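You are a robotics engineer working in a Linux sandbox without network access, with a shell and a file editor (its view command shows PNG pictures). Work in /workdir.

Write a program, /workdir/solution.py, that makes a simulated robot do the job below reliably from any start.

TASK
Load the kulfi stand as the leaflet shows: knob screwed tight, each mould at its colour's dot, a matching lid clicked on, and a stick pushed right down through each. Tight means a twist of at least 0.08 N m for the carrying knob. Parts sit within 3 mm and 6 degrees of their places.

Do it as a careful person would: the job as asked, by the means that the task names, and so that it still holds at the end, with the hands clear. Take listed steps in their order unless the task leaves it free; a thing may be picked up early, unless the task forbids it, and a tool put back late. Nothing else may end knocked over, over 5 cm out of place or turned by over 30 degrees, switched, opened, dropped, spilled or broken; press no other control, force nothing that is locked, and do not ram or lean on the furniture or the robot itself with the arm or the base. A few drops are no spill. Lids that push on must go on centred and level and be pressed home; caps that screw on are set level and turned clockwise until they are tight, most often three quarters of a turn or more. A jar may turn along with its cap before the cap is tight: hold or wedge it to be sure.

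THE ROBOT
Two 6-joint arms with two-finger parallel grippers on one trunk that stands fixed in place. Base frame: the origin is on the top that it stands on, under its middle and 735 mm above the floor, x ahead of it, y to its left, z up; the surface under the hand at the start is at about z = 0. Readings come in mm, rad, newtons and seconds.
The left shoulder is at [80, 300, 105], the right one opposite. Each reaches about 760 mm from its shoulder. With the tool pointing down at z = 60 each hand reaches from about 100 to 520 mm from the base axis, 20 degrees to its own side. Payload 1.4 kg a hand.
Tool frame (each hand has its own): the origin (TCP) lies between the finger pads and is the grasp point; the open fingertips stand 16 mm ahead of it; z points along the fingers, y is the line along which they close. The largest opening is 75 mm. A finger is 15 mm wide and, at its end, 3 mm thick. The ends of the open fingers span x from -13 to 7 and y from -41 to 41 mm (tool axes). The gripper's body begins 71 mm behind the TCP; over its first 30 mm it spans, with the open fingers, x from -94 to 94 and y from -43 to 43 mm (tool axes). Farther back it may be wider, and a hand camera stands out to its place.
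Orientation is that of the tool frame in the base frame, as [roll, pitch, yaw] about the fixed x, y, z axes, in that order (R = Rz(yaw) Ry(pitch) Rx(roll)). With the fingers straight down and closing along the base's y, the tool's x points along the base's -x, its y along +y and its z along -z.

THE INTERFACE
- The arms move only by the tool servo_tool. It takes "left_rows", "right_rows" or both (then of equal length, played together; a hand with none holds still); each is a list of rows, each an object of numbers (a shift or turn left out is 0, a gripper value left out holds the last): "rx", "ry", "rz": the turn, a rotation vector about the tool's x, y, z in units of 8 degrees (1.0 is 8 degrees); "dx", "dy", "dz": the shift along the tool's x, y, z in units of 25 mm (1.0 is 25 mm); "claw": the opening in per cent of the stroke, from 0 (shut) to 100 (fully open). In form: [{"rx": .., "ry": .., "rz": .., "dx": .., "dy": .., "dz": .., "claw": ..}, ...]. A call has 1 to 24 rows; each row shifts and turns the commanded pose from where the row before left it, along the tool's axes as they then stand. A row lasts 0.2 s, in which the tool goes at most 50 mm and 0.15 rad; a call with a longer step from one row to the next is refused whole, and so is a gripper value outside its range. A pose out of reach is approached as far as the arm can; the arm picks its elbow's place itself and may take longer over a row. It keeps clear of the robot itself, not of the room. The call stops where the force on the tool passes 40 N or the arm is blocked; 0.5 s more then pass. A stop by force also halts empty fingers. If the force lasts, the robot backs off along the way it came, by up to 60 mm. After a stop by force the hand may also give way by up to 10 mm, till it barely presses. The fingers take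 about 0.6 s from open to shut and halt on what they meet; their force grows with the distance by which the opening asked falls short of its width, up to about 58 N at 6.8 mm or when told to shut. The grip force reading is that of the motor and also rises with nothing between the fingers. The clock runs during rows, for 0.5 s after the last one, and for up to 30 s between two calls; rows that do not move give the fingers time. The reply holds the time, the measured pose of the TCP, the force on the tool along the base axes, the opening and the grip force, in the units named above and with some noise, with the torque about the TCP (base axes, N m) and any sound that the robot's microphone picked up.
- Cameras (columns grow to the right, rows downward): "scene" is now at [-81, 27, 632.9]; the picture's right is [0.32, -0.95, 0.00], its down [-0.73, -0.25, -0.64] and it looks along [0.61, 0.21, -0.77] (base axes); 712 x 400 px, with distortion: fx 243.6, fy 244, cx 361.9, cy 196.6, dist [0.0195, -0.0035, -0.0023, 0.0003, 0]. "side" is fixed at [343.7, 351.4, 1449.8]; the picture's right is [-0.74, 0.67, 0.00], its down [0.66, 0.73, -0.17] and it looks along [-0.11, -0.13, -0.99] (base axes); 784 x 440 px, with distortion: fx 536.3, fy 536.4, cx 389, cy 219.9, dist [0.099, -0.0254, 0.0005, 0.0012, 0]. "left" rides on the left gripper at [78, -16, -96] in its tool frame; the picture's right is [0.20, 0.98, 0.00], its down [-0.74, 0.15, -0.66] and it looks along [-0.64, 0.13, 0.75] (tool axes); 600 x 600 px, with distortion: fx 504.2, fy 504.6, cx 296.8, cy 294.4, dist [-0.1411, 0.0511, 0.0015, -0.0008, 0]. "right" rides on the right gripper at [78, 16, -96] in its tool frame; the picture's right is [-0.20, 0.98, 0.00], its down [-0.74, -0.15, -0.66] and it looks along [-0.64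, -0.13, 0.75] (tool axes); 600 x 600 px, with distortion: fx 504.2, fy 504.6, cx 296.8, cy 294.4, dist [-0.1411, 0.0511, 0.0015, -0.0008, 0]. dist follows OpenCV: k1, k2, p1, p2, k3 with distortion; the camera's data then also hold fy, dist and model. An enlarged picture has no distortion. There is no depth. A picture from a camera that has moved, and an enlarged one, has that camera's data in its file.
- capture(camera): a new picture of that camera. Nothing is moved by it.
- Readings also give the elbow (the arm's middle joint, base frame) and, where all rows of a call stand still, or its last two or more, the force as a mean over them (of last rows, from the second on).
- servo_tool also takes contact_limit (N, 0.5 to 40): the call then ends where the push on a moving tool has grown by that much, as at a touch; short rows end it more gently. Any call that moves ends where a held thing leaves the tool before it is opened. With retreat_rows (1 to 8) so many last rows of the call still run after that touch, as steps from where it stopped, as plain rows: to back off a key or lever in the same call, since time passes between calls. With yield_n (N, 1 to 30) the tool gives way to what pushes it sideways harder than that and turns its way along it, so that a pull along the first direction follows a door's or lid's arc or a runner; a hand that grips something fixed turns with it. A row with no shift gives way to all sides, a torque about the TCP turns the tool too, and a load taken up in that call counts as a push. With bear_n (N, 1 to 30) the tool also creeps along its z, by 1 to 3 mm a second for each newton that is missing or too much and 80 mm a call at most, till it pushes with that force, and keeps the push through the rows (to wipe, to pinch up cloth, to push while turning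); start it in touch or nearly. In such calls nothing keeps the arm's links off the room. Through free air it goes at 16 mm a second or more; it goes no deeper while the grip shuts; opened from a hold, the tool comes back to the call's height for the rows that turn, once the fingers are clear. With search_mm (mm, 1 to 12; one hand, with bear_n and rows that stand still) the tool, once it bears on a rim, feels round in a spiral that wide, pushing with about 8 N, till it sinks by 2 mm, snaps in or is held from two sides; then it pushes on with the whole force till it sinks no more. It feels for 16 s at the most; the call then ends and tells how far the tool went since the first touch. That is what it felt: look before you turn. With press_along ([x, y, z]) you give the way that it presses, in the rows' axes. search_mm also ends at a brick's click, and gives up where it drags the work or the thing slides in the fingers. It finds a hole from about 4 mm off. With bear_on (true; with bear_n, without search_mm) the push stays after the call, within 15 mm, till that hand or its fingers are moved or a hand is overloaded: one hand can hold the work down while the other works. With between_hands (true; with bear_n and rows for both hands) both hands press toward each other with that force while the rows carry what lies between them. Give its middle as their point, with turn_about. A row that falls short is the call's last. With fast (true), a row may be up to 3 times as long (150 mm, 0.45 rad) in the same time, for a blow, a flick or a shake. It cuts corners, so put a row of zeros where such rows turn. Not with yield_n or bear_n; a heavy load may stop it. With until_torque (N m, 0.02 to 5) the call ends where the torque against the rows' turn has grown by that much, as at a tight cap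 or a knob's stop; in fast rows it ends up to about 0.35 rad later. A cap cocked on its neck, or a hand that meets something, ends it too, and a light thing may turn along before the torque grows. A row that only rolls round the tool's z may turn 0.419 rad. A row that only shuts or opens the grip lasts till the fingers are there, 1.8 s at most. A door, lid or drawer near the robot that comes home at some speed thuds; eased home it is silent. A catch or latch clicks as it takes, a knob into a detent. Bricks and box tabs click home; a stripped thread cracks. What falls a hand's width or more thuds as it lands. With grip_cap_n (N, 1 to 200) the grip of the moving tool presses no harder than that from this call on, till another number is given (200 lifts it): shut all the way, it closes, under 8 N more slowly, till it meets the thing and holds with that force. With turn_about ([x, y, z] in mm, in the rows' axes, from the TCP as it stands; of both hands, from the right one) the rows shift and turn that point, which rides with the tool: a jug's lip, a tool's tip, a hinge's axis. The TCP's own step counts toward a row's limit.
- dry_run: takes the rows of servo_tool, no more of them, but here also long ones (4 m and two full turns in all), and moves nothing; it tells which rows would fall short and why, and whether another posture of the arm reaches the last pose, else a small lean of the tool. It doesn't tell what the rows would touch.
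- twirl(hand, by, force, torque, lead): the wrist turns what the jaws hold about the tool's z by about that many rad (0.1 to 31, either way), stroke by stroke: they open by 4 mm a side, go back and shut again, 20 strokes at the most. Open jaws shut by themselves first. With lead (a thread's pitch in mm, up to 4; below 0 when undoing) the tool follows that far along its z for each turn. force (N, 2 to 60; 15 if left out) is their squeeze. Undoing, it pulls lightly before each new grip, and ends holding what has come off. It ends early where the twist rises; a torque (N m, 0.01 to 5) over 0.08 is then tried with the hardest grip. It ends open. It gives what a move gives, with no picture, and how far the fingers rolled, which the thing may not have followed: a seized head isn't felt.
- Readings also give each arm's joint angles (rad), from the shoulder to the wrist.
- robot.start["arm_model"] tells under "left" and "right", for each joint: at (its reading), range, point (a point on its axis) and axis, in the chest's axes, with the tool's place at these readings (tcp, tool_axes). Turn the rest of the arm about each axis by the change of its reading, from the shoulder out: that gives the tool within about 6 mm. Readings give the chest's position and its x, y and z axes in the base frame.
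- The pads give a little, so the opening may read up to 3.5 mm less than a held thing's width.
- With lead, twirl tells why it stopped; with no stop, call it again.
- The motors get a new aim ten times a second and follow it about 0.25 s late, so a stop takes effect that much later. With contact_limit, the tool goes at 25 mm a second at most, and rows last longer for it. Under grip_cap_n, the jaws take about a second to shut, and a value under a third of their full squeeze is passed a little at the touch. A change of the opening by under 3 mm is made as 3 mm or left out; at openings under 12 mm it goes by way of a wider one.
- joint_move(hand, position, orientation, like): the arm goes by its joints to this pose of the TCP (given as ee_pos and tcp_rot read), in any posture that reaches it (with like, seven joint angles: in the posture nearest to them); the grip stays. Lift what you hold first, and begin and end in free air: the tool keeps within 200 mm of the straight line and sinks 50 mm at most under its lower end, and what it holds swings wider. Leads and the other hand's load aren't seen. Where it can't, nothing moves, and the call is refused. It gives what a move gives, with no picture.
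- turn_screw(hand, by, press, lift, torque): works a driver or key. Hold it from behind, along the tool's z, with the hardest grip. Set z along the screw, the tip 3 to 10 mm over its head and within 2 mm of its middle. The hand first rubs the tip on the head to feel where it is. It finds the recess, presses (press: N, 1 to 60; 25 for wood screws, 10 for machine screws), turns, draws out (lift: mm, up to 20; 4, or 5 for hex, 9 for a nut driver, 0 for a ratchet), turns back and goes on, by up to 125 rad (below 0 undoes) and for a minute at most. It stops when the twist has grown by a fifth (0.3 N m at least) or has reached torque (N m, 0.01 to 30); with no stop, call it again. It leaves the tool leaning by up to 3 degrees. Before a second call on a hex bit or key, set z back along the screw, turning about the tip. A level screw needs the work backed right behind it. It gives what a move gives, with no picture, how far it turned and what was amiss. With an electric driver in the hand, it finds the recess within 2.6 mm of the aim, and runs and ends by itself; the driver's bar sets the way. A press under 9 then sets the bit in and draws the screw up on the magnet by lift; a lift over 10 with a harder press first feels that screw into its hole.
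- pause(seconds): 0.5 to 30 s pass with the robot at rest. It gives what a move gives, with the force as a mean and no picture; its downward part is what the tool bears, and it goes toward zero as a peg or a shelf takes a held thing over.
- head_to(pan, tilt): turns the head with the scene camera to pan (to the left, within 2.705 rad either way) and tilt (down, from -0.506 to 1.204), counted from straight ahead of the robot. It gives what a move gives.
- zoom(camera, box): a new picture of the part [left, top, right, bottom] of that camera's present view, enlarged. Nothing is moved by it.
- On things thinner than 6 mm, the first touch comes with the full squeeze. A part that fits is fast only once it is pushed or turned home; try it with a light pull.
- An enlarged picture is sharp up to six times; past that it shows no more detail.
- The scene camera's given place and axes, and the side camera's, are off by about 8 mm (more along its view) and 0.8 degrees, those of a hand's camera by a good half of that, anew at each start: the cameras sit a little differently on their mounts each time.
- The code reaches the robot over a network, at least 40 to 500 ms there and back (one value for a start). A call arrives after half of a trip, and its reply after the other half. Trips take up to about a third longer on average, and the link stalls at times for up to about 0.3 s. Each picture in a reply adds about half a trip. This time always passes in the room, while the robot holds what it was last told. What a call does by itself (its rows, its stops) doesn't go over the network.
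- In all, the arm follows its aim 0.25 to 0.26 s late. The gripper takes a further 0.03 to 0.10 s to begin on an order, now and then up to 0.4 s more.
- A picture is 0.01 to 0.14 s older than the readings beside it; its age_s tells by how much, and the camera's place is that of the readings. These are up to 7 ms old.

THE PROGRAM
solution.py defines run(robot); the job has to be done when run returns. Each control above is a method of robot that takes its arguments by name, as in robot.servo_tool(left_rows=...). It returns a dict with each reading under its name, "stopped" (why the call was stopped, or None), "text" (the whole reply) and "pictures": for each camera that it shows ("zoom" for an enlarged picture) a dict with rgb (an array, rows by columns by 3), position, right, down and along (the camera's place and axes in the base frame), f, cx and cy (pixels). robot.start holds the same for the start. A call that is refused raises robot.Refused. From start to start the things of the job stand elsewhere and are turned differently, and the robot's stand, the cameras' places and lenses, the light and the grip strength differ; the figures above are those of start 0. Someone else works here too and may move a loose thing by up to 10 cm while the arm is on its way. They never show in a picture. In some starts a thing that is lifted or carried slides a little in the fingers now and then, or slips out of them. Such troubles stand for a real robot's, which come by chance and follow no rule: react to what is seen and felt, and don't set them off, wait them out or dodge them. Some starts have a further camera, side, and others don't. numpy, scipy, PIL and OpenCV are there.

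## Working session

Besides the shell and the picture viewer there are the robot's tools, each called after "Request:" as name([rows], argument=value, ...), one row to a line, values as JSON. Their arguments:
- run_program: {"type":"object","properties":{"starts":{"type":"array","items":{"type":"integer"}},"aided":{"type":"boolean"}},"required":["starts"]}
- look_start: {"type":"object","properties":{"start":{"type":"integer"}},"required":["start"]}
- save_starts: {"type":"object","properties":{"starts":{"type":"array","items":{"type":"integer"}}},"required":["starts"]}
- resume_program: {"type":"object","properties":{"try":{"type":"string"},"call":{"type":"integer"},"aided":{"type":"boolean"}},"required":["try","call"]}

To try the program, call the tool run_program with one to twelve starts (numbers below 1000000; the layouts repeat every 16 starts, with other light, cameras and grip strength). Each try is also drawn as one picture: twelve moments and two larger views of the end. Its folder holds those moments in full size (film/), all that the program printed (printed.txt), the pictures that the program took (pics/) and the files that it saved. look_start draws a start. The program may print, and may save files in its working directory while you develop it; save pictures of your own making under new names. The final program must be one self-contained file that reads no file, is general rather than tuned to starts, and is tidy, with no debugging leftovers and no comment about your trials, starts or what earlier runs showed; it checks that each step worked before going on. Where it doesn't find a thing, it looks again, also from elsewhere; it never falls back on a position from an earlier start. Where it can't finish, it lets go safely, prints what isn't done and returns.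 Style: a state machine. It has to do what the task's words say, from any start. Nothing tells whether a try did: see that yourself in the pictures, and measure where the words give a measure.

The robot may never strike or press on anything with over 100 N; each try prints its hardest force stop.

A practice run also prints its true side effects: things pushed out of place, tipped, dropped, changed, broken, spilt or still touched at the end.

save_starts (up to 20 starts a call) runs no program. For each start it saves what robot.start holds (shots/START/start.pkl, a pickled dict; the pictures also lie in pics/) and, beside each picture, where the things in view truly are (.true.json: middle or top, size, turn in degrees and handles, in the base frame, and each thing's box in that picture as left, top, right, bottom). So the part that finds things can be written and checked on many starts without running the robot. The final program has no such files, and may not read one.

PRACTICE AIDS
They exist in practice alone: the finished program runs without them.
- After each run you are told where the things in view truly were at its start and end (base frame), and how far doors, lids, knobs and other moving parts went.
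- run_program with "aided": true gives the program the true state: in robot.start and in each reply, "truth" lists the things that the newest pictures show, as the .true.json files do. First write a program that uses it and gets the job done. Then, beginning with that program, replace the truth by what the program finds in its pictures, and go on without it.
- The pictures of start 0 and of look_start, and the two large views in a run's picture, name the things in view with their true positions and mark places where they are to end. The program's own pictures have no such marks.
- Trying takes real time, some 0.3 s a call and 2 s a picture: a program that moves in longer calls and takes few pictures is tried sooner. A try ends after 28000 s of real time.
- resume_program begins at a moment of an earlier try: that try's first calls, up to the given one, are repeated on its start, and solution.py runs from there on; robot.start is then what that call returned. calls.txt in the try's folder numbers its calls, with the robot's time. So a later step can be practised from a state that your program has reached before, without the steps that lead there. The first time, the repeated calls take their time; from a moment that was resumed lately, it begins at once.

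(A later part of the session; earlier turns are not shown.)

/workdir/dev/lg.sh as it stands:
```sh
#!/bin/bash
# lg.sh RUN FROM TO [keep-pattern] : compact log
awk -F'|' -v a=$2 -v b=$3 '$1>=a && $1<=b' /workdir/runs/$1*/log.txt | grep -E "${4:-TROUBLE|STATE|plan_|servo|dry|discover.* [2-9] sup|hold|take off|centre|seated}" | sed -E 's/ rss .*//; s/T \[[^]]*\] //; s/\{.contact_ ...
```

Request:
run_program(starts=[208,209,210,211,212,213,214,215])

```text
start 208: the program ran to its end; ended at 1939 s after 1479 calls; force stops 0; side effects: none; picture: runs/036_start208/film.png
truly, at the start (base frame, mm): pista kulfi mould middle [288.0, 505.0, 57.0], turned -90.0 degrees; bamboo stick middle [208.0, -285.0, 70.0], turned -90.0 degrees; mango kulfi mould middle [128.0, 431.0, 17.0], turned -101.0 degrees; bamboo stick middle [278.0, -285.0, 70.0], turned -90.0 degrees; rose kulfi mould middle [363.0, 505.0, 57.0], turned -90.0 degrees; bamboo stick middle [348.0, -285.0, 70.0], turned -90.0 degrees; pista kulfi mould middle [363.0, 425.0, 57.0], turned -90.0 degrees; bamboo stick middle [228.0, -335.0, 70.0], turned -90.0 degrees; mango kulfi mould middle [213.0, 505.0, 57.0], turned -90.0 degrees; bamboo stick middle [298.0, -335.0, 70.0], turned -90.0 degrees; rose kulfi mould middle [288.0, 425.0, 57.0], turned -90.0 degrees; bamboo stick middle [368.0, -335.0, 70.0], turned -90.0 degrees; carrying knob middle [373.0, -20.0, 29.0], turned -90.0 degrees; mould lid middle [288.0, 250.0, 21.0], turned -90.0 degrees; mould lid middle [367.0, 335.0, 21.0], turned -90.0 degrees; mould lid middle [191.0, 323.0, 21.0], turned 2.0 degrees
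truly, at the end (base frame, mm): pista kulfi mould middle [282.0, -205.0, 63.0], turned 159.0 degrees; bamboo stick middle [339.0, -107.0, 101.0], turned -36.0 degrees; mango kulfi mould middle [339.0, -172.0, 63.0], turned -131.0 degrees; bamboo stick middle [339.0, -172.0, 101.0], turned 0.0 degrees; rose kulfi mould middle [225.0, -172.0, 63.0], turned 152.0 degrees; bamboo stick middle [283.0, -205.0, 101.0], turned -81.0 degrees; pista kulfi mould middle [282.0, -74.0, 63.0], turned 173.0 degrees; bamboo stick middle [283.0, -74.0, 101.0], turned -7.0 degrees; mango kulfi mould middle [225.0, -105.0, 63.0], turned 52.0 degrees; bamboo stick middle [225.0, -106.0, 101.0], turned -34.0 degrees; rose kulfi mould middle [339.0, -107.0, 63.0], turned 105.0 degrees; bamboo stick middle [225.0, -172.0, 101.0], turned -46.0 degrees; carrying knob middle [282.0, -139.0, 147.0], turned -123.0 degrees; mould lid middle [282.0, -205.0, 107.0], turned -141.0 degrees; mould lid middle [225.0, -105.0, 107.0], turned 113.0 degrees; mould lid middle [339.0, -107.0, 107.0], turned 173.0 degrees
insert: the knob did not go in
insert: the knob did not go in
insert: the knob did not go in
insert: the knob did not go in
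insert: the knob did not go in
insert: the knob did not go in
insert: the knob did not go in
verify: the orange lid is not home
The kulfi stand is loaded.

start 209: the program ran to its end; ended at 1412 s after 1018 calls; force stops 0; side effects: none; picture: runs/036_start209/film.png
truly, at the start (base frame, mm): pista kulfi mould middle [288.0, 505.0, 57.0], turned -90.0 degrees; bamboo stick middle [208.0, -285.0, 70.0], turned -90.0 degrees; mango kulfi mould middle [213.0, 425.0, 57.0], turned -90.0 degrees; bamboo stick middle [278.0, -285.0, 70.0], turned -90.0 degrees; rose kulfi mould middle [363.0, 505.0, 57.0], turned -90.0 degrees; bamboo stick middle [348.0, -285.0, 70.0], turned -90.0 degrees; pista kulfi mould middle [363.0, 425.0, 57.0], turned -90.0 degrees; bamboo stick middle [228.0, -335.0, 70.0], turned -90.0 degrees; mango kulfi mould middle [123.0, 486.0, 16.0], turned -80.0 degrees; bamboo stick middle [298.0, -335.0, 70.0], turned -90.0 degrees; rose kulfi mould middle [288.0, 425.0, 57.0], turned -90.0 degrees; bamboo stick middle [368.0, -335.0, 70.0], turned -90.0 degrees; carrying knob middle [373.0, -20.0, 29.0], turned -90.0 degrees; mould lid middle [296.0, 200.0, 20.0], turned 51.0 degrees; mould lid middle [367.0, 335.0, 21.0], turned -90.0 degrees; mould lid middle [194.0, 335.0, 21.0], turned 22.0 degrees
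truly, at the end (base frame, mm): pista kulfi mould middle [280.0, -205.0, 63.0], turned 169.0 degrees; bamboo stick middle [339.0, -108.0, 101.0], turned -39.0 degrees; mango kulfi mould middle [225.0, -105.0, 63.0], turned 65.0 degrees; bamboo stick middle [337.0, -174.0, 101.0], turned 10.0 degrees; rose kulfi mould middle [223.0, -171.0, 63.0], turned 127.0 degrees; bamboo stick middle [279.0, -206.0, 101.0], turned -79.0 degrees; pista kulfi mould middle [285.0, -74.0, 63.0], turned -168.0 degrees; bamboo stick middle [285.0, -75.0, 101.0], turned 6.0 degrees; mango kulfi mould middle [338.0, -174.0, 63.0], turned -9.0 degrees; bamboo stick middle [225.0, -106.0, 101.0], turned -33.0 degrees; rose kulfi mould middle [340.0, -108.0, 63.0], turned 102.0 degrees; bamboo stick middle [223.0, -171.0, 101.0], turned -40.0 degrees; carrying knob middle [282.0, -139.0, 147.0], turned -100.0 degrees; mould lid middle [285.0, -74.0, 107.0], turned 125.0 degrees; mould lid middle [225.0, -105.0, 107.0], turned 111.0 degrees; mould lid middle [340.0, -108.0, 107.0], turned -162.0 degrees
The kulfi stand is loaded.

start 210: the program ran to its end; ended at 1665 s after 1024 calls; force stops 0; side effects: none; picture: runs/036_start210/film.png
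truly, at the start (base frame, mm): pista kulfi mould middle [262.0, 442.0, 57.0], turned -90.0 degrees; bamboo stick middle [208.0, -335.0, 70.0], turned -90.0 degrees; mango kulfi mould middle [188.0, 361.0, 57.0], turned -90.0 degrees; bamboo stick middle [278.0, -335.0, 70.0], turned -90.0 degrees; rose kulfi mould middle [337.0, 442.0, 57.0], turned -90.0 degrees; bamboo stick middle [348.0, -335.0, 70.0], turned -90.0 degrees; pista kulfi mould middle [338.0, 362.0, 57.0], turned -90.0 degrees; bamboo stick middle [228.0, -385.0, 70.0], turned -90.0 degrees; mango kulfi mould middle [187.0, 441.0, 57.0], turned -90.0 degrees; bamboo stick middle [298.0, -385.0, 70.0], turned -90.0 degrees; rose kulfi mould middle [263.0, 362.0, 57.0], turned -90.0 degrees; bamboo stick middle [368.0, -385.0, 70.0], turned -90.0 degrees; carrying knob middle [373.0, -70.0, 29.0], turned -90.0 degrees; mould lid middle [264.0, 187.0, 21.0], turned -90.0 degrees; mould lid middle [342.0, 272.0, 21.0], turned -90.0 degrees; mould lid middle [184.0, 271.0, 21.0], turned -90.0 degrees
truly, at the end (base frame, mm): pista kulfi mould middle [277.0, -254.0, 63.0], turned 164.0 degrees; bamboo stick middle [338.0, -158.0, 101.0], turned -42.0 degrees; mango kulfi mould middle [335.0, -224.0, 63.0], turned 28.0 degrees; bamboo stick middle [283.0, -123.0, 101.0], turned -6.0 degrees; rose kulfi mould middle [222.0, -219.0, 63.0], turned 119.0 degrees; bamboo stick middle [225.0, -154.0, 101.0], turned -63.0 degrees; pista kulfi mould middle [283.0, -123.0, 63.0], turned 177.0 degrees; bamboo stick middle [335.0, -224.0, 101.0], turned -52.0 degrees; mango kulfi mould middle [225.0, -153.0, 63.0], turned 51.0 degrees; bamboo stick middle [276.0, -254.0, 101.0], turned -57.0 degrees; rose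 kulfi mould middle [339.0, -157.0, 63.0], turned 114.0 degrees; bamboo stick middle [221.0, -218.0, 101.0], turned -45.0 degrees; carrying knob middle [281.0, -188.0, 147.0], turned -107.0 degrees; mould lid middle [283.0, -123.0, 107.0], turned -74.0 degrees; mould lid middle [225.0, -153.0, 107.0], turned 118.0 degrees; mould lid middle [339.0, -157.0, 107.0], turned 102.0 degrees
The kulfi stand is loaded.

start 211: the program ran to its end; ended at 1680 s after 1062 calls; force stops 0; side effects: none; picture: runs/036_start211/film.png
truly, at the start (base frame, mm): pista kulfi mould middle [288.0, 455.0, 57.0], turned -90.0 degrees; bamboo stick middle [208.0, -335.0, 70.0], turned -90.0 degrees; mango kulfi mould middle [213.0, 375.0, 57.0], turned -90.0 degrees; bamboo stick middle [278.0, -335.0, 70.0], turned -90.0 degrees; rose kulfi mould middle [363.0, 455.0, 57.0], turned -90.0 degrees; bamboo stick middle [348.0, -335.0, 70.0], turned -90.0 degrees; pista kulfi mould middle [363.0, 375.0, 57.0], turned -90.0 degrees; bamboo stick middle [228.0, -385.0, 70.0], turned -90.0 degrees; mango kulfi mould middle [213.0, 455.0, 57.0], turned -90.0 degrees; bamboo stick middle [298.0, -385.0, 70.0], turned -90.0 degrees; rose kulfi mould middle [288.0, 375.0, 57.0], turned -90.0 degrees; bamboo stick middle [368.0, -385.0, 70.0], turned -90.0 degrees; carrying knob middle [373.0, -70.0, 29.0], turned -90.0 degrees; mould lid middle [297.0, 146.0, 18.0], turned 88.0 degrees; mould lid middle [367.0, 285.0, 21.0], turned -90.0 degrees; mould lid middle [186.0, 299.0, 21.0], turned 162.0 degrees
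truly, at the end (base frame, mm): pista kulfi mould middle [278.0, -254.0, 63.0], turned 163.0 degrees; bamboo stick middle [338.0, -157.0, 101.0], turned -43.0 degrees; mango kulfi mould middle [337.0, -222.0, 63.0], turned 19.0 degrees; bamboo stick middle [283.0, -122.0, 101.0], turned 26.0 degrees; rose kulfi mould middle [222.0, -218.0, 63.0], turned 111.0 degrees; bamboo stick middle [225.0, -153.0, 101.0], turned -35.0 degrees; pista kulfi mould middle [283.0, -122.0, 63.0], turned 171.0 degrees; bamboo stick middle [337.0, -221.0, 101.0], turned -20.0 degrees; mango kulfi mould middle [225.0, -153.0, 63.0], turned 58.0 degrees; bamboo stick middle [277.0, -254.0, 101.0], turned -55.0 degrees; rose kulfi mould middle [339.0, -157.0, 63.0], turned 109.0 degrees; bamboo stick middle [222.0, -218.0, 101.0], turned -47.0 degrees; carrying knob middle [281.0, -188.0, 147.0], turned -108.0 degrees; mould lid middle [283.0, -122.0, 107.0], turned 83.0 degrees; mould lid middle [225.0, -153.0, 107.0], turned 103.0 degrees; mould lid middle [222.0, -218.0, 107.0], turned 3.0 degrees
The kulfi stand is loaded.

start 212: the program ran to its end; ended at 1417 s after 1017 calls; force stops 0; side effects: none; picture: runs/036_start212/film.png
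truly, at the start (base frame, mm): pista kulfi mould middle [288.0, 455.0, 57.0], turned -90.0 degrees; bamboo stick middle [208.0, -335.0, 70.0], turned -90.0 degrees; mango kulfi mould middle [213.0, 375.0, 57.0], turned -90.0 degrees; bamboo stick middle [278.0, -335.0, 70.0], turned -90.0 degrees; rose kulfi mould middle [363.0, 455.0, 57.0], turned -90.0 degrees; bamboo stick middle [348.0, -335.0, 70.0], turned -90.0 degrees; pista kulfi mould middle [363.0, 375.0, 57.0], turned -90.0 degrees; mango kulfi mould middle [213.0, 455.0, 57.0], turned -90.0 degrees; bamboo stick middle [298.0, -385.0, 70.0], turned -90.0 degrees; rose kulfi mould middle [288.0, 375.0, 57.0], turned -90.0 degrees; bamboo stick middle [368.0, -385.0, 70.0], turned -90.0 degrees; carrying knob middle [373.0, -70.0, 29.0], turned -90.0 degrees; mould lid middle [289.0, 189.0, 21.0], turned -144.0 degrees; mould lid middle [367.0, 285.0, 21.0], turned -90.0 degrees; mould lid middle [198.0, 231.0, 21.0], turned 135.0 degrees; mould lid middle [365.0, 156.0, 21.0], turned 172.0 degrees
truly, at the end (base frame, mm): pista kulfi mould middle [279.0, -255.0, 63.0], turned 178.0 degrees; bamboo stick middle [340.0, -158.0, 101.0], turned -40.0 degrees; mango kulfi mould middle [337.0, -224.0, 63.0], turned 49.0 degrees; bamboo stick middle [284.0, -123.0, 101.0], turned 2.0 degrees; rose kulfi mould middle [222.0, -219.0, 63.0], turned 133.0 degrees; bamboo stick middle [225.0, -152.0, 101.0], turned -62.0 degrees; pista kulfi mould middle [284.0, -123.0, 63.0], turned -178.0 degrees; bamboo stick middle [337.0, -223.0, 101.0], turned -57.0 degrees; mango kulfi mould middle [226.0, -152.0, 63.0], turned 72.0 degrees; bamboo stick middle [278.0, -255.0, 101.0], turned -62.0 degrees; rose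 kulfi mould middle [340.0, -158.0, 63.0], turned 122.0 degrees; bamboo stick middle [222.0, -220.0, 101.0], turned -47.0 degrees; carrying knob middle [282.0, -189.0, 147.0], turned -70.0 degrees; mould lid middle [284.0, -123.0, 107.0], turned 161.0 degrees; mould lid middle [226.0, -152.0, 107.0], turned 117.0 degrees; mould lid middle [340.0, -158.0, 107.0], turned 14.0 degrees
The kulfi stand is loaded.

start 213: the program ran to its end; ended at 1737 s after 1080 calls; force stops 0; side effects: none; picture: runs/036_start213/film.png
truly, at the start (base frame, mm): pista kulfi mould middle [257.0, 451.0, 57.0], turned -88.0 degrees; bamboo stick middle [208.0, -335.0, 70.0], turned -90.0 degrees; mango kulfi mould middle [185.0, 369.0, 57.0], turned -88.0 degrees; bamboo stick middle [278.0, -335.0, 70.0], turned -90.0 degrees; rose kulfi mould middle [332.0, 453.0, 57.0], turned -88.0 degrees; bamboo stick middle [348.0, -335.0, 70.0], turned -90.0 degrees; pista kulfi mould middle [335.0, 373.0, 57.0], turned -88.0 degrees; bamboo stick middle [228.0, -385.0, 70.0], turned -90.0 degrees; mango kulfi mould middle [182.0, 449.0, 57.0], turned -88.0 degrees; bamboo stick middle [298.0, -385.0, 70.0], turned -90.0 degrees; rose kulfi mould middle [260.0, 371.0, 57.0], turned -88.0 degrees; carrying knob middle [373.0, -70.0, 29.0], turned -90.0 degrees; mould lid middle [247.0, 144.0, 19.0], turned -71.0 degrees; mould lid middle [342.0, 283.0, 21.0], turned -88.0 degrees; mould lid middle [184.0, 279.0, 21.0], turned -88.0 degrees; mould lid middle [344.0, 198.0, 21.0], turned -88.0 degrees
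truly, at the end (base frame, mm): pista kulfi mould middle [276.0, -253.0, 63.0], turned -178.0 degrees; bamboo stick middle [340.0, -159.0, 101.0], turned -44.0 degrees; mango kulfi mould middle [334.0, -224.0, 63.0], turned 28.0 degrees; bamboo stick middle [334.0, -224.0, 101.0], turned -40.0 degrees; rose kulfi mould middle [222.0, -216.0, 63.0], turned 145.0 degrees; bamboo stick middle [276.0, -253.0, 101.0], turned -47.0 degrees; pista kulfi mould middle [285.0, -122.0, 63.0], turned -175.0 degrees; bamboo stick middle [284.0, -123.0, 101.0], turned -6.0 degrees; mango kulfi mould middle [226.0, -150.0, 63.0], turned 78.0 degrees; bamboo stick middle [226.0, -151.0, 101.0], turned -27.0 degrees; rose kulfi mould middle [340.0, -159.0, 63.0], turned 118.0 degrees; bamboo stick middle [221.0, -217.0, 101.0], turned -51.0 degrees; carrying knob middle [281.0, -187.0, 147.0], turned -109.0 degrees; mould lid middle [285.0, -122.0, 107.0], turned -65.0 degrees; mould lid middle [226.0, -150.0, 107.0], turned 116.0 degrees; mould lid middle [340.0, -159.0, 107.0], turned 178.0 degrees
fetch: the orange mould slipped out of the fingers
The kulfi stand is loaded.

start 214: the program ran to its end; ended at 1640 s after 1041 calls; force stops 0; side effects: none; picture: runs/036_start214/film.png
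truly, at the start (base frame, mm): pista kulfi mould middle [238.0, 505.0, 57.0], turned -90.0 degrees; bamboo stick middle [158.0, -285.0, 70.0], turned -90.0 degrees; mango kulfi mould middle [163.0, 425.0, 57.0], turned -90.0 degrees; bamboo stick middle [228.0, -285.0, 70.0], turned -90.0 degrees; rose kulfi mould middle [313.0, 505.0, 57.0], turned -90.0 degrees; bamboo stick middle [298.0, -285.0, 70.0], turned -90.0 degrees; pista kulfi mould middle [313.0, 425.0, 57.0], turned -90.0 degrees; bamboo stick middle [178.0, -335.0, 70.0], turned -90.0 degrees; mango kulfi mould middle [163.0, 505.0, 57.0], turned -90.0 degrees; bamboo stick middle [248.0, -335.0, 70.0], turned -90.0 degrees; rose kulfi mould middle [238.0, 425.0, 57.0], turned -90.0 degrees; bamboo stick middle [318.0, -335.0, 70.0], turned -90.0 degrees; carrying knob middle [323.0, -20.0, 29.0], turned -90.0 degrees; mould lid middle [272.0, 241.0, 21.0], turned -179.0 degrees; mould lid middle [317.0, 335.0, 21.0], turned -90.0 degrees; mould lid middle [159.0, 335.0, 21.0], turned -90.0 degrees
truly, at the end (base frame, mm): pista kulfi mould middle [230.0, -206.0, 63.0], turned 154.0 degrees; bamboo stick middle [229.0, -206.0, 101.0], turned -47.0 degrees; mango kulfi mould middle [289.0, -175.0, 63.0], turned -128.0 degrees; bamboo stick middle [292.0, -111.0, 101.0], turned -43.0 degrees; rose kulfi mould middle [174.0, -170.0, 63.0], turned 141.0 degrees; bamboo stick middle [288.0, -176.0, 101.0], turned 15.0 degrees; pista kulfi mould middle [235.0, -74.0, 63.0], turned 170.0 degrees; bamboo stick middle [174.0, -171.0, 101.0], turned 9.0 degrees; mango kulfi mould middle [177.0, -104.0, 63.0], turned -164.0 degrees; bamboo stick middle [235.0, -75.0, 101.0], turned -7.0 degrees; rose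 kulfi mould middle [291.0, -110.0, 63.0], turned 56.0 degrees; bamboo stick middle [177.0, -105.0, 101.0], turned -21.0 degrees; carrying knob middle [233.0, -139.0, 147.0], turned -99.0 degrees; mould lid middle [230.0, -206.0, 107.0], turned 126.0 degrees; mould lid middle [177.0, -104.0, 107.0], turned 109.0 degrees; mould lid middle [174.0, -170.0, 107.0], turned 118.0 degrees
fetch: the pink mould slipped out of the fingers
The kulfi stand is loaded.

start 215: the program ran to its end; ended at 1471 s after 1056 calls; force stops 0; side effects: none; picture: runs/036_start215/film.png
truly, at the start (base frame, mm): pista kulfi mould middle [280.0, 454.0, 57.0], turned -90.0 degrees; bamboo stick middle [208.0, -335.0, 70.0], turned -90.0 degrees; mango kulfi mould middle [205.0, 375.0, 57.0], turned -90.0 degrees; bamboo stick middle [278.0, -335.0, 70.0], turned -90.0 degrees; rose kulfi mould middle [355.0, 454.0, 57.0], turned -90.0 degrees; bamboo stick middle [348.0, -335.0, 70.0], turned -90.0 degrees; pista kulfi mould middle [355.0, 374.0, 57.0], turned -90.0 degrees; bamboo stick middle [228.0, -385.0, 70.0], turned -90.0 degrees; mango kulfi mould middle [205.0, 455.0, 57.0], turned -90.0 degrees; bamboo stick middle [298.0, -385.0, 70.0], turned -90.0 degrees; rose kulfi mould middle [280.0, 374.0, 57.0], turned -90.0 degrees; bamboo stick middle [368.0, -385.0, 70.0], turned -90.0 degrees; carrying knob middle [373.0, -70.0, 29.0], turned -90.0 degrees; mould lid middle [279.0, 199.0, 21.0], turned -90.0 degrees; mould lid middle [358.0, 284.0, 21.0], turned -90.0 degrees; mould lid middle [200.0, 285.0, 21.0], turned -90.0 degrees
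truly, at the end (base frame, mm): pista kulfi mould middle [280.0, -255.0, 63.0], turned 152.0 degrees; bamboo stick middle [339.0, -157.0, 101.0], turned -38.0 degrees; mango kulfi mould middle [339.0, -223.0, 63.0], turned 21.0 degrees; bamboo stick middle [282.0, -124.0, 101.0], turned 16.0 degrees; rose kulfi mould middle [225.0, -222.0, 63.0], turned 123.0 degrees; bamboo stick middle [226.0, -156.0, 101.0], turned -63.0 degrees; pista kulfi mould middle [282.0, -124.0, 63.0], turned 171.0 degrees; bamboo stick middle [338.0, -223.0, 101.0], turned -52.0 degrees; mango kulfi mould middle [226.0, -156.0, 63.0], turned 44.0 degrees; bamboo stick middle [280.0, -256.0, 101.0], turned -59.0 degrees; rose kulfi mould middle [339.0, -157.0, 63.0], turned 104.0 degrees; bamboo stick middle [225.0, -222.0, 101.0], turned -50.0 degrees; carrying knob middle [282.0, -189.0, 147.0], turned -106.0 degrees; mould lid middle [282.0, -124.0, 107.0], turned -159.0 degrees; mould lid middle [226.0, -156.0, 107.0], turned 103.0 degrees; mould lid middle [339.0, -157.0, 107.0], turned 89.0 degrees
The kulfi stand is loaded.
```

```bash
cd /workdir && STOP=screw python3 build.py && grep -n "def enter" -A42 src/h_hand.py && grep -n "def inspect" -A26 src/h_hand.py; grep -n "STOP" dev/devpart.py | head
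```

```text
2520 lines
212:    def enter(self, arm, ring, mouth, supports):
213-        """Centre the held part by sight at mouth above its seat and dip it in, until it is seen to be inside."""
214-        part, room, dips = arm.load, self.room, 0
215-        arm.settle(*self.aim(arm, room.seat(part.shape, ring).raised(mouth + 3)), within=2.5)
216-        for attempt in range(16):
217-            view = self.eyes.register(arm, part.pose.at(min(part.shape.height / 2, 25)))
218-            self.inspect(arm, view, touched=attempt > 0)
219-            if part.shape is STICK:
220-                self.glance_fitted(arm, supports[-1], view)
221-            seat = room.seat(part.shape, ring)
222-            aside, above = gap(seat.origin, part.pose.origin), seat.local(part.pose.origin)[2]
223-            LOG('centre', dips, seat.local(part.pose.origin), lean(part.pose.axis) / DEG)  #dev
224-            if dips and above < mouth - 3.5 and aside < 4.5:
225-                part.ring = ring
226-                return
227-            if dips:
228-                arm.ease_off(-UP)
229-            if dips == 1 and aside < 2 or dips == 0 and aside < 0.7 + 0.1 * attempt:
230-                arm.creep(*self.aim(arm, seat.raised(mouth - 8)))
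231-                dips += 1
232-            elif dips:
233-                arm.slide(arm.pose[0] + UP * (mouth + 5 - above), arm.pose[1])
234-                dips = 0
235-            else:
236-                arm.nudge(*self.aim(arm, seat.raised(mouth + 3)))
237-        raise Trouble(f"the {part} did not go in")
238-
239-    def twist(self, arm, arc, weight):
240-        """Turn the held knob clockwise as far as the wrist goes; returns whether it resisted twice running.
241-
242-        The hand aims weight mm too low, which holds the stand down.
243-        """
244-        stuck = False
245-        if weight:
246-            arm.slide(arm.pose[0] - UP * weight, arm.pose[1])
247-        while (angle := min(arm.reading[5] + 100 * DEG, 170 * DEG)) > 12 * DEG:
248-            tcp, frame = arm.pose
249-            stopped = arm.slide(tcp - UP * (angle / (2 * np.pi) + 0.3), turn(-UP * angle) @ frame,
250-                                arc=arc, until_torque=0.2)
251-            LOG('stroke', angle_between(frame, arm.pose[1]) / DEG, angle / DEG)  #dev
252-            if not stopped:
253-                break
254-            if stuck and angle_between(frame, arm.pose[1]) < 10 * DEG:
169:    def inspect(self, arm, view=None, touched=False):
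170-        """Measure how the part lies in the fingers; it may have slid down or swung in them.
171-
172-        A stick's thickness tells little of its distance, so its axis is kept where it was pinched.
173-        """
174-        part, tool = arm.load, Pose(*arm.pose)
175-        shape, expected, best = part.shape, part.pose, None
176-        view = view or arm.look(expected.world(shape.middle), 2 * max(shape.radius, shape.height / 2.4) + 40)
177-        radius, spread, pinch = 3, (3, 3, 4 * DEG), expected.at(arm.grip.height)
178-        if shape is STICK:
179-            x, y, z = expected.local(tool.world(np.array(arm.grip.pad)))
180-            expected, pinch = replace(expected, origin=expected.world([x, y, 0])), expected.world([x, y, z])
181-            radius, spread = 0, (0.4, 0.8, 1.5 * DEG)
182-            best = fit([view], shape, expected, (0.4, 0.4, 0.5 * DEG), self.room.cover(part), (1.2, 0.8, 0.5, 0.4))
183-            best = best if best.support > 0.6 else None
184-        for swung in (0, -10, 10, -20, 20, -32, 32, -45, 45):
185-            if best is None or best.support < 0.6:
186-                part.pose = turned(expected, pinch, turn(tool.frame[:, 1] * swung * DEG))
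187-                pose = self.eyes.measure(view, part, radius, spread, (0,) if shape is STICK else np.arange(-12, 28, 2))
188-                best = pose if pose and (best is None or pose.support > best.support + 0.05) else best
189-        if best and shape is STICK:
190-            best = match_tip(view, best, pinch, self.room.cover(part), touched)
191-        part.pose = aligned(best, expected.frame) if best else expected
192-        if best is None:
193-            raise Trouble(f"the {part} is not seen in the fingers")
194-        arm.hold = Pose(tool.local(part.pose.origin), tool.frame.T @ part.pose.frame)
195-        LOG('hold', arm.hold.at(arm.grip.height), arm.hold.axis / DEG)  #dev
```

Request:
run_program(starts=[208], aided=true)

```text
start 208: the program ran to its end; ended at 147 s after 102 calls; force stops 0; side effects: ks handle is still touched; picture: runs/037_start208/film.png
truly, at the start (base frame, mm): pista kulfi mould middle [288.0, 505.0, 57.0], turned -90.0 degrees; bamboo stick middle [208.0, -285.0, 70.0], turned -90.0 degrees; mango kulfi mould middle [128.0, 431.0, 17.0], turned -101.0 degrees; bamboo stick middle [278.0, -285.0, 70.0], turned -90.0 degrees; rose kulfi mould middle [363.0, 505.0, 57.0], turned -90.0 degrees; bamboo stick middle [348.0, -285.0, 70.0], turned -90.0 degrees; pista kulfi mould middle [363.0, 425.0, 57.0], turned -90.0 degrees; bamboo stick middle [228.0, -335.0, 70.0], turned -90.0 degrees; mango kulfi mould middle [213.0, 505.0, 57.0], turned -90.0 degrees; bamboo stick middle [298.0, -335.0, 70.0], turned -90.0 degrees; rose kulfi mould middle [288.0, 425.0, 57.0], turned -90.0 degrees; bamboo stick middle [368.0, -335.0, 70.0], turned -90.0 degrees; carrying knob middle [373.0, -20.0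, 29.0], turned -90.0 degrees; mould lid middle [288.0, 250.0, 21.0], turned -90.0 degrees; mould lid middle [367.0, 335.0, 21.0], turned -90.0 degrees; mould lid middle [191.0, 323.0, 21.0], turned 2.0 degrees
truly, at the end (base frame, mm): pista kulfi mould middle [288.0, 505.0, 57.0], turned -90.0 degrees; bamboo stick middle [208.0, -285.0, 70.0], turned -90.0 degrees; mango kulfi mould middle [128.0, 431.0, 17.0], turned -101.0 degrees; bamboo stick middle [278.0, -285.0, 70.0], turned -90.0 degrees; rose kulfi mould middle [363.0, 505.0, 57.0], turned -90.0 degrees; bamboo stick middle [348.0, -285.0, 70.0], turned -90.0 degrees; pista kulfi mould middle [363.0, 425.0, 57.0], turned -90.0 degrees; bamboo stick middle [228.0, -335.0, 70.0], turned -90.0 degrees; mango kulfi mould middle [213.0, 505.0, 57.0], turned -90.0 degrees; bamboo stick middle [298.0, -335.0, 70.0], turned -90.0 degrees; rose kulfi mould middle [288.0, 425.0, 57.0], turned -90.0 degrees; bamboo stick middle [368.0, -335.0, 70.0], turned -90.0 degrees; carrying knob middle [282.0, -139.0, 156.0], turned -112.0 degrees; mould lid middle [288.0, 250.0, 21.0], turned -90.0 degrees; mould lid middle [367.0, 335.0, 21.0], turned -90.0 degrees; mould lid middle [191.0, 323.0, 21.0], turned 2.0 degrees
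```

```bash
cd /workdir && ls runs/036_start208 && ls runs/036_start208/pics | wc -l && ls runs/036_start208/pics | sed -n 95,135p | tr '\n' ' '; sed -n 86,150p runs/036_start208/calls.txt | awk '{printf "%s:%s ", $1,substr($4,1,2)}'; echo; dev/lg.sh 037_start208 86 110 "hold|centre|register|STATE|servo" 120; cat dev/mont.py
```

```text
calls.txt
film
film.png
pics
printed.txt
solution.py
986
093_zoom.json 093_zoom.png 095_zoom.json 095_zoom.png 096_zoom.json 096_zoom.png 098_zoom.json 098_zoom.png 099_zoom.json 099_zoom.png 1001_zoom.json 1001_zoom.png 1004_zoom.json 1004_zoom.png 1010_zoom.json 1010_zoom.png 1014_zoom.json 1014_zoom.png 1018_zoom.json 1018_zoom.png 1024_zoom.json 1024_zoom.png 1027_zoom.json 1027_zoom.png 1028_zoom.json 1028_zoom.png 102_zoom.json 102_zoom.png 1030_zoom.json 1030_zoom.png 1032_zoom.json 1032_zoom.png 1034_zoom.json 1034_zoom.png 1036_zoom.json 1036_zoom.png 1038_zoom.json 1038_zoom.png 1043_zoom.json 1043_zoom.png 1046_zoom.json 86:dr 87:se 88:se 89:zo 90:se 91:se 92:se 93:se 94:se 95:zo 96:se 97:se 98:zo 99:se 100:zo 101:se 102:zo 103:se 104:zo 105:se 106:zo 107:se 108:zo 109:se 110:se 111:zo 112:se 113:se 114:zo 115:se 116:zo 117:se 118:zo 119:se 120:zo 121:se 122:se 123:zo 124:se 125:zo 126:se 127:zo 128:se 129:se 130:zo 131:se 132:se 133:zo 134:se 135:zo 136:se 137:se 138:pa 139:se 140:zo 141:se 142:zo 143:se 144:zo 145:se 146:zo 147:se 148:zo 149:se 150:zo 
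87|132 servo r 3 [373.3, -17.9, 58.1] F [-7.7, -7.0, -2.9] o 45.9 0.0 
88|134 servo r 7 c22 [374.6, -17.5, 33.1] F [1.2, 0.5, 0.1] o 45.9 0.1 
90|135 servo r 1 [374.8, -18.6, 30.7] F [1.3, 0.5, 1.4] o 45.9 0.0 
91|137 servo r 1 {'grip_cap_n': 30} [374.4, -18.8, 29.5] F [-2.3, -0.6, 0.4] o 27.9 27.3 
92|139 servo r 8 c22 [377.3, -17.5, 58.4] F [-1.5, -0.6, -1.4] o 27.9 26.8 
93|139 hold [-2.53 0.07 -1.61] [ 0.49 1.97 -57.26]
93|139 STATE insert
94|142 servo r 9 [316.1, -108.1, 177.0] F [3.0, 3.3, 1.9] o 27.9 27.1 
95|143 servo r 4 [282.6, -141.2, 164.2] F [2.2, 1.6, 0.4] o 27.9 27.1 
96|143 hold [-2.31 -0.09 -1.48] [ 0.51 2.12 -57.25]
97|144 servo r 1 [284.4, -140.8, 161.0] F [2.1, 0.7, 1.4] o 27.9 26.9 
98|144 see register 0.70 yaw -0.03 sup 0.73 [-0.79 0.2 0.02] lean 0.01 d [-0.84 0.06 -0.02]
98|144 hold [-3.3 -0.42 -0.28] [ 0.55 2.25 -57.25]
98|144 centre 0 [ 0.38 -1.31 14.03] 0.26
99|145 servo r 1 [283.6, -140.4, 159.6] F [1.7, 0.2, 0.1] o 27.9 26.6 
100|145 see register 0.69 yaw -0.01 sup 0.72 [ 0.05 -0.12 0.17] lean 0.01 d [ 0.03 -0.18 0.15]
100|145 hold [-3.28 -0.4 -0.28] [ 0.48 2.03 -57.26]
100|145 centre 0 [-0.04 -0.67 12.5 ] 0.18
101|147 servo r 3 c22 [283.7, -139.9, 154.8] F [5.3, 2.3, 5.2] o 27.9 26.8 
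102|147 see register 0.70 yaw 0.10 sup 0.73 [ 0.03 -0.12 -0.18] lean 0.0 d [ 0.29 0.38 -0.2 ]
102|147 hold [-3.23 -0.41 -0.32] [ 0.36 1.97 -57.26]
102|147 centre 1 [ 0.4 -0.59 7.92] 0.82
102|147 STATE choose
102|147 STATE screw
import sys,cv2,numpy as np
def mont(fs,out,cols=2,h=None,label=True):
    ims=[cv2.imread(f) if isinstance(f,str) else f for f in fs]
    if h: ims=[cv2.resize(i,(int(i.shape[1]*h/i.shape[0]),h),interpolation=cv2.INTER_AREA) for i in ims]
    W=max(i.shape[1] for i in ims);rows=[]
    for a in range(0,len(ims),cols):
        H=max(i.shape[0] for i in ims[a:a+cols]); row=np.zeros((H,W*cols,3),np.uint8)
        for j,i in enumerate(ims[a:a+cols]):
            row[:i.shape[0],j*W:j*W+i.shape[1]]=i
            if label and isinstance(fs[a+j],str): cv2.putText(row,fs[a+j].split('/')[-1][:-4],(j*W+4,16),0,0.5,(0,255,255),1)
        rows.append(row)
    cv2.imwrite(out,np.vstack(rows))
if __name__=='__main__':
    mont(sys.argv[3:],'/tmp/a.png',int(sys.argv[1]),int(sys.argv[2]) or None)
```

```bash
cd /workdir && ls runs/036_start208/pics/*.png | sed 's/.*\///' | sort -n | awk -F_ '$1>=108 && $1<=175' | tr '\n' ' '; python3 dev/mont.py 6 250 $(ls runs/036_start208/pics/*.png | awk -F/ '{split($NF,a,"_"); if (a[1]+0>=112 && a[1]+0<=175) print a[1]+0, $0}' | sort -n | cut -d' ' -f2 | head -24)
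```

```text
113_zoom.png 116_zoom.png 118_zoom.png 121_zoom.png 123_zoom.png 125_zoom.png 127_zoom.png 130_zoom.png 134_zoom.png 136_zoom.png 138_zoom.png 140_zoom.png 143_zoom.png 145_zoom.png 147_zoom.png 151_zoom.png 154_zoom.png 156_zoom.png 162_zoom.png 164_zoom.png 167_zoom.png 169_zoom.png 171_zoom.png 173_zoom.png 175_zoom.png 
```

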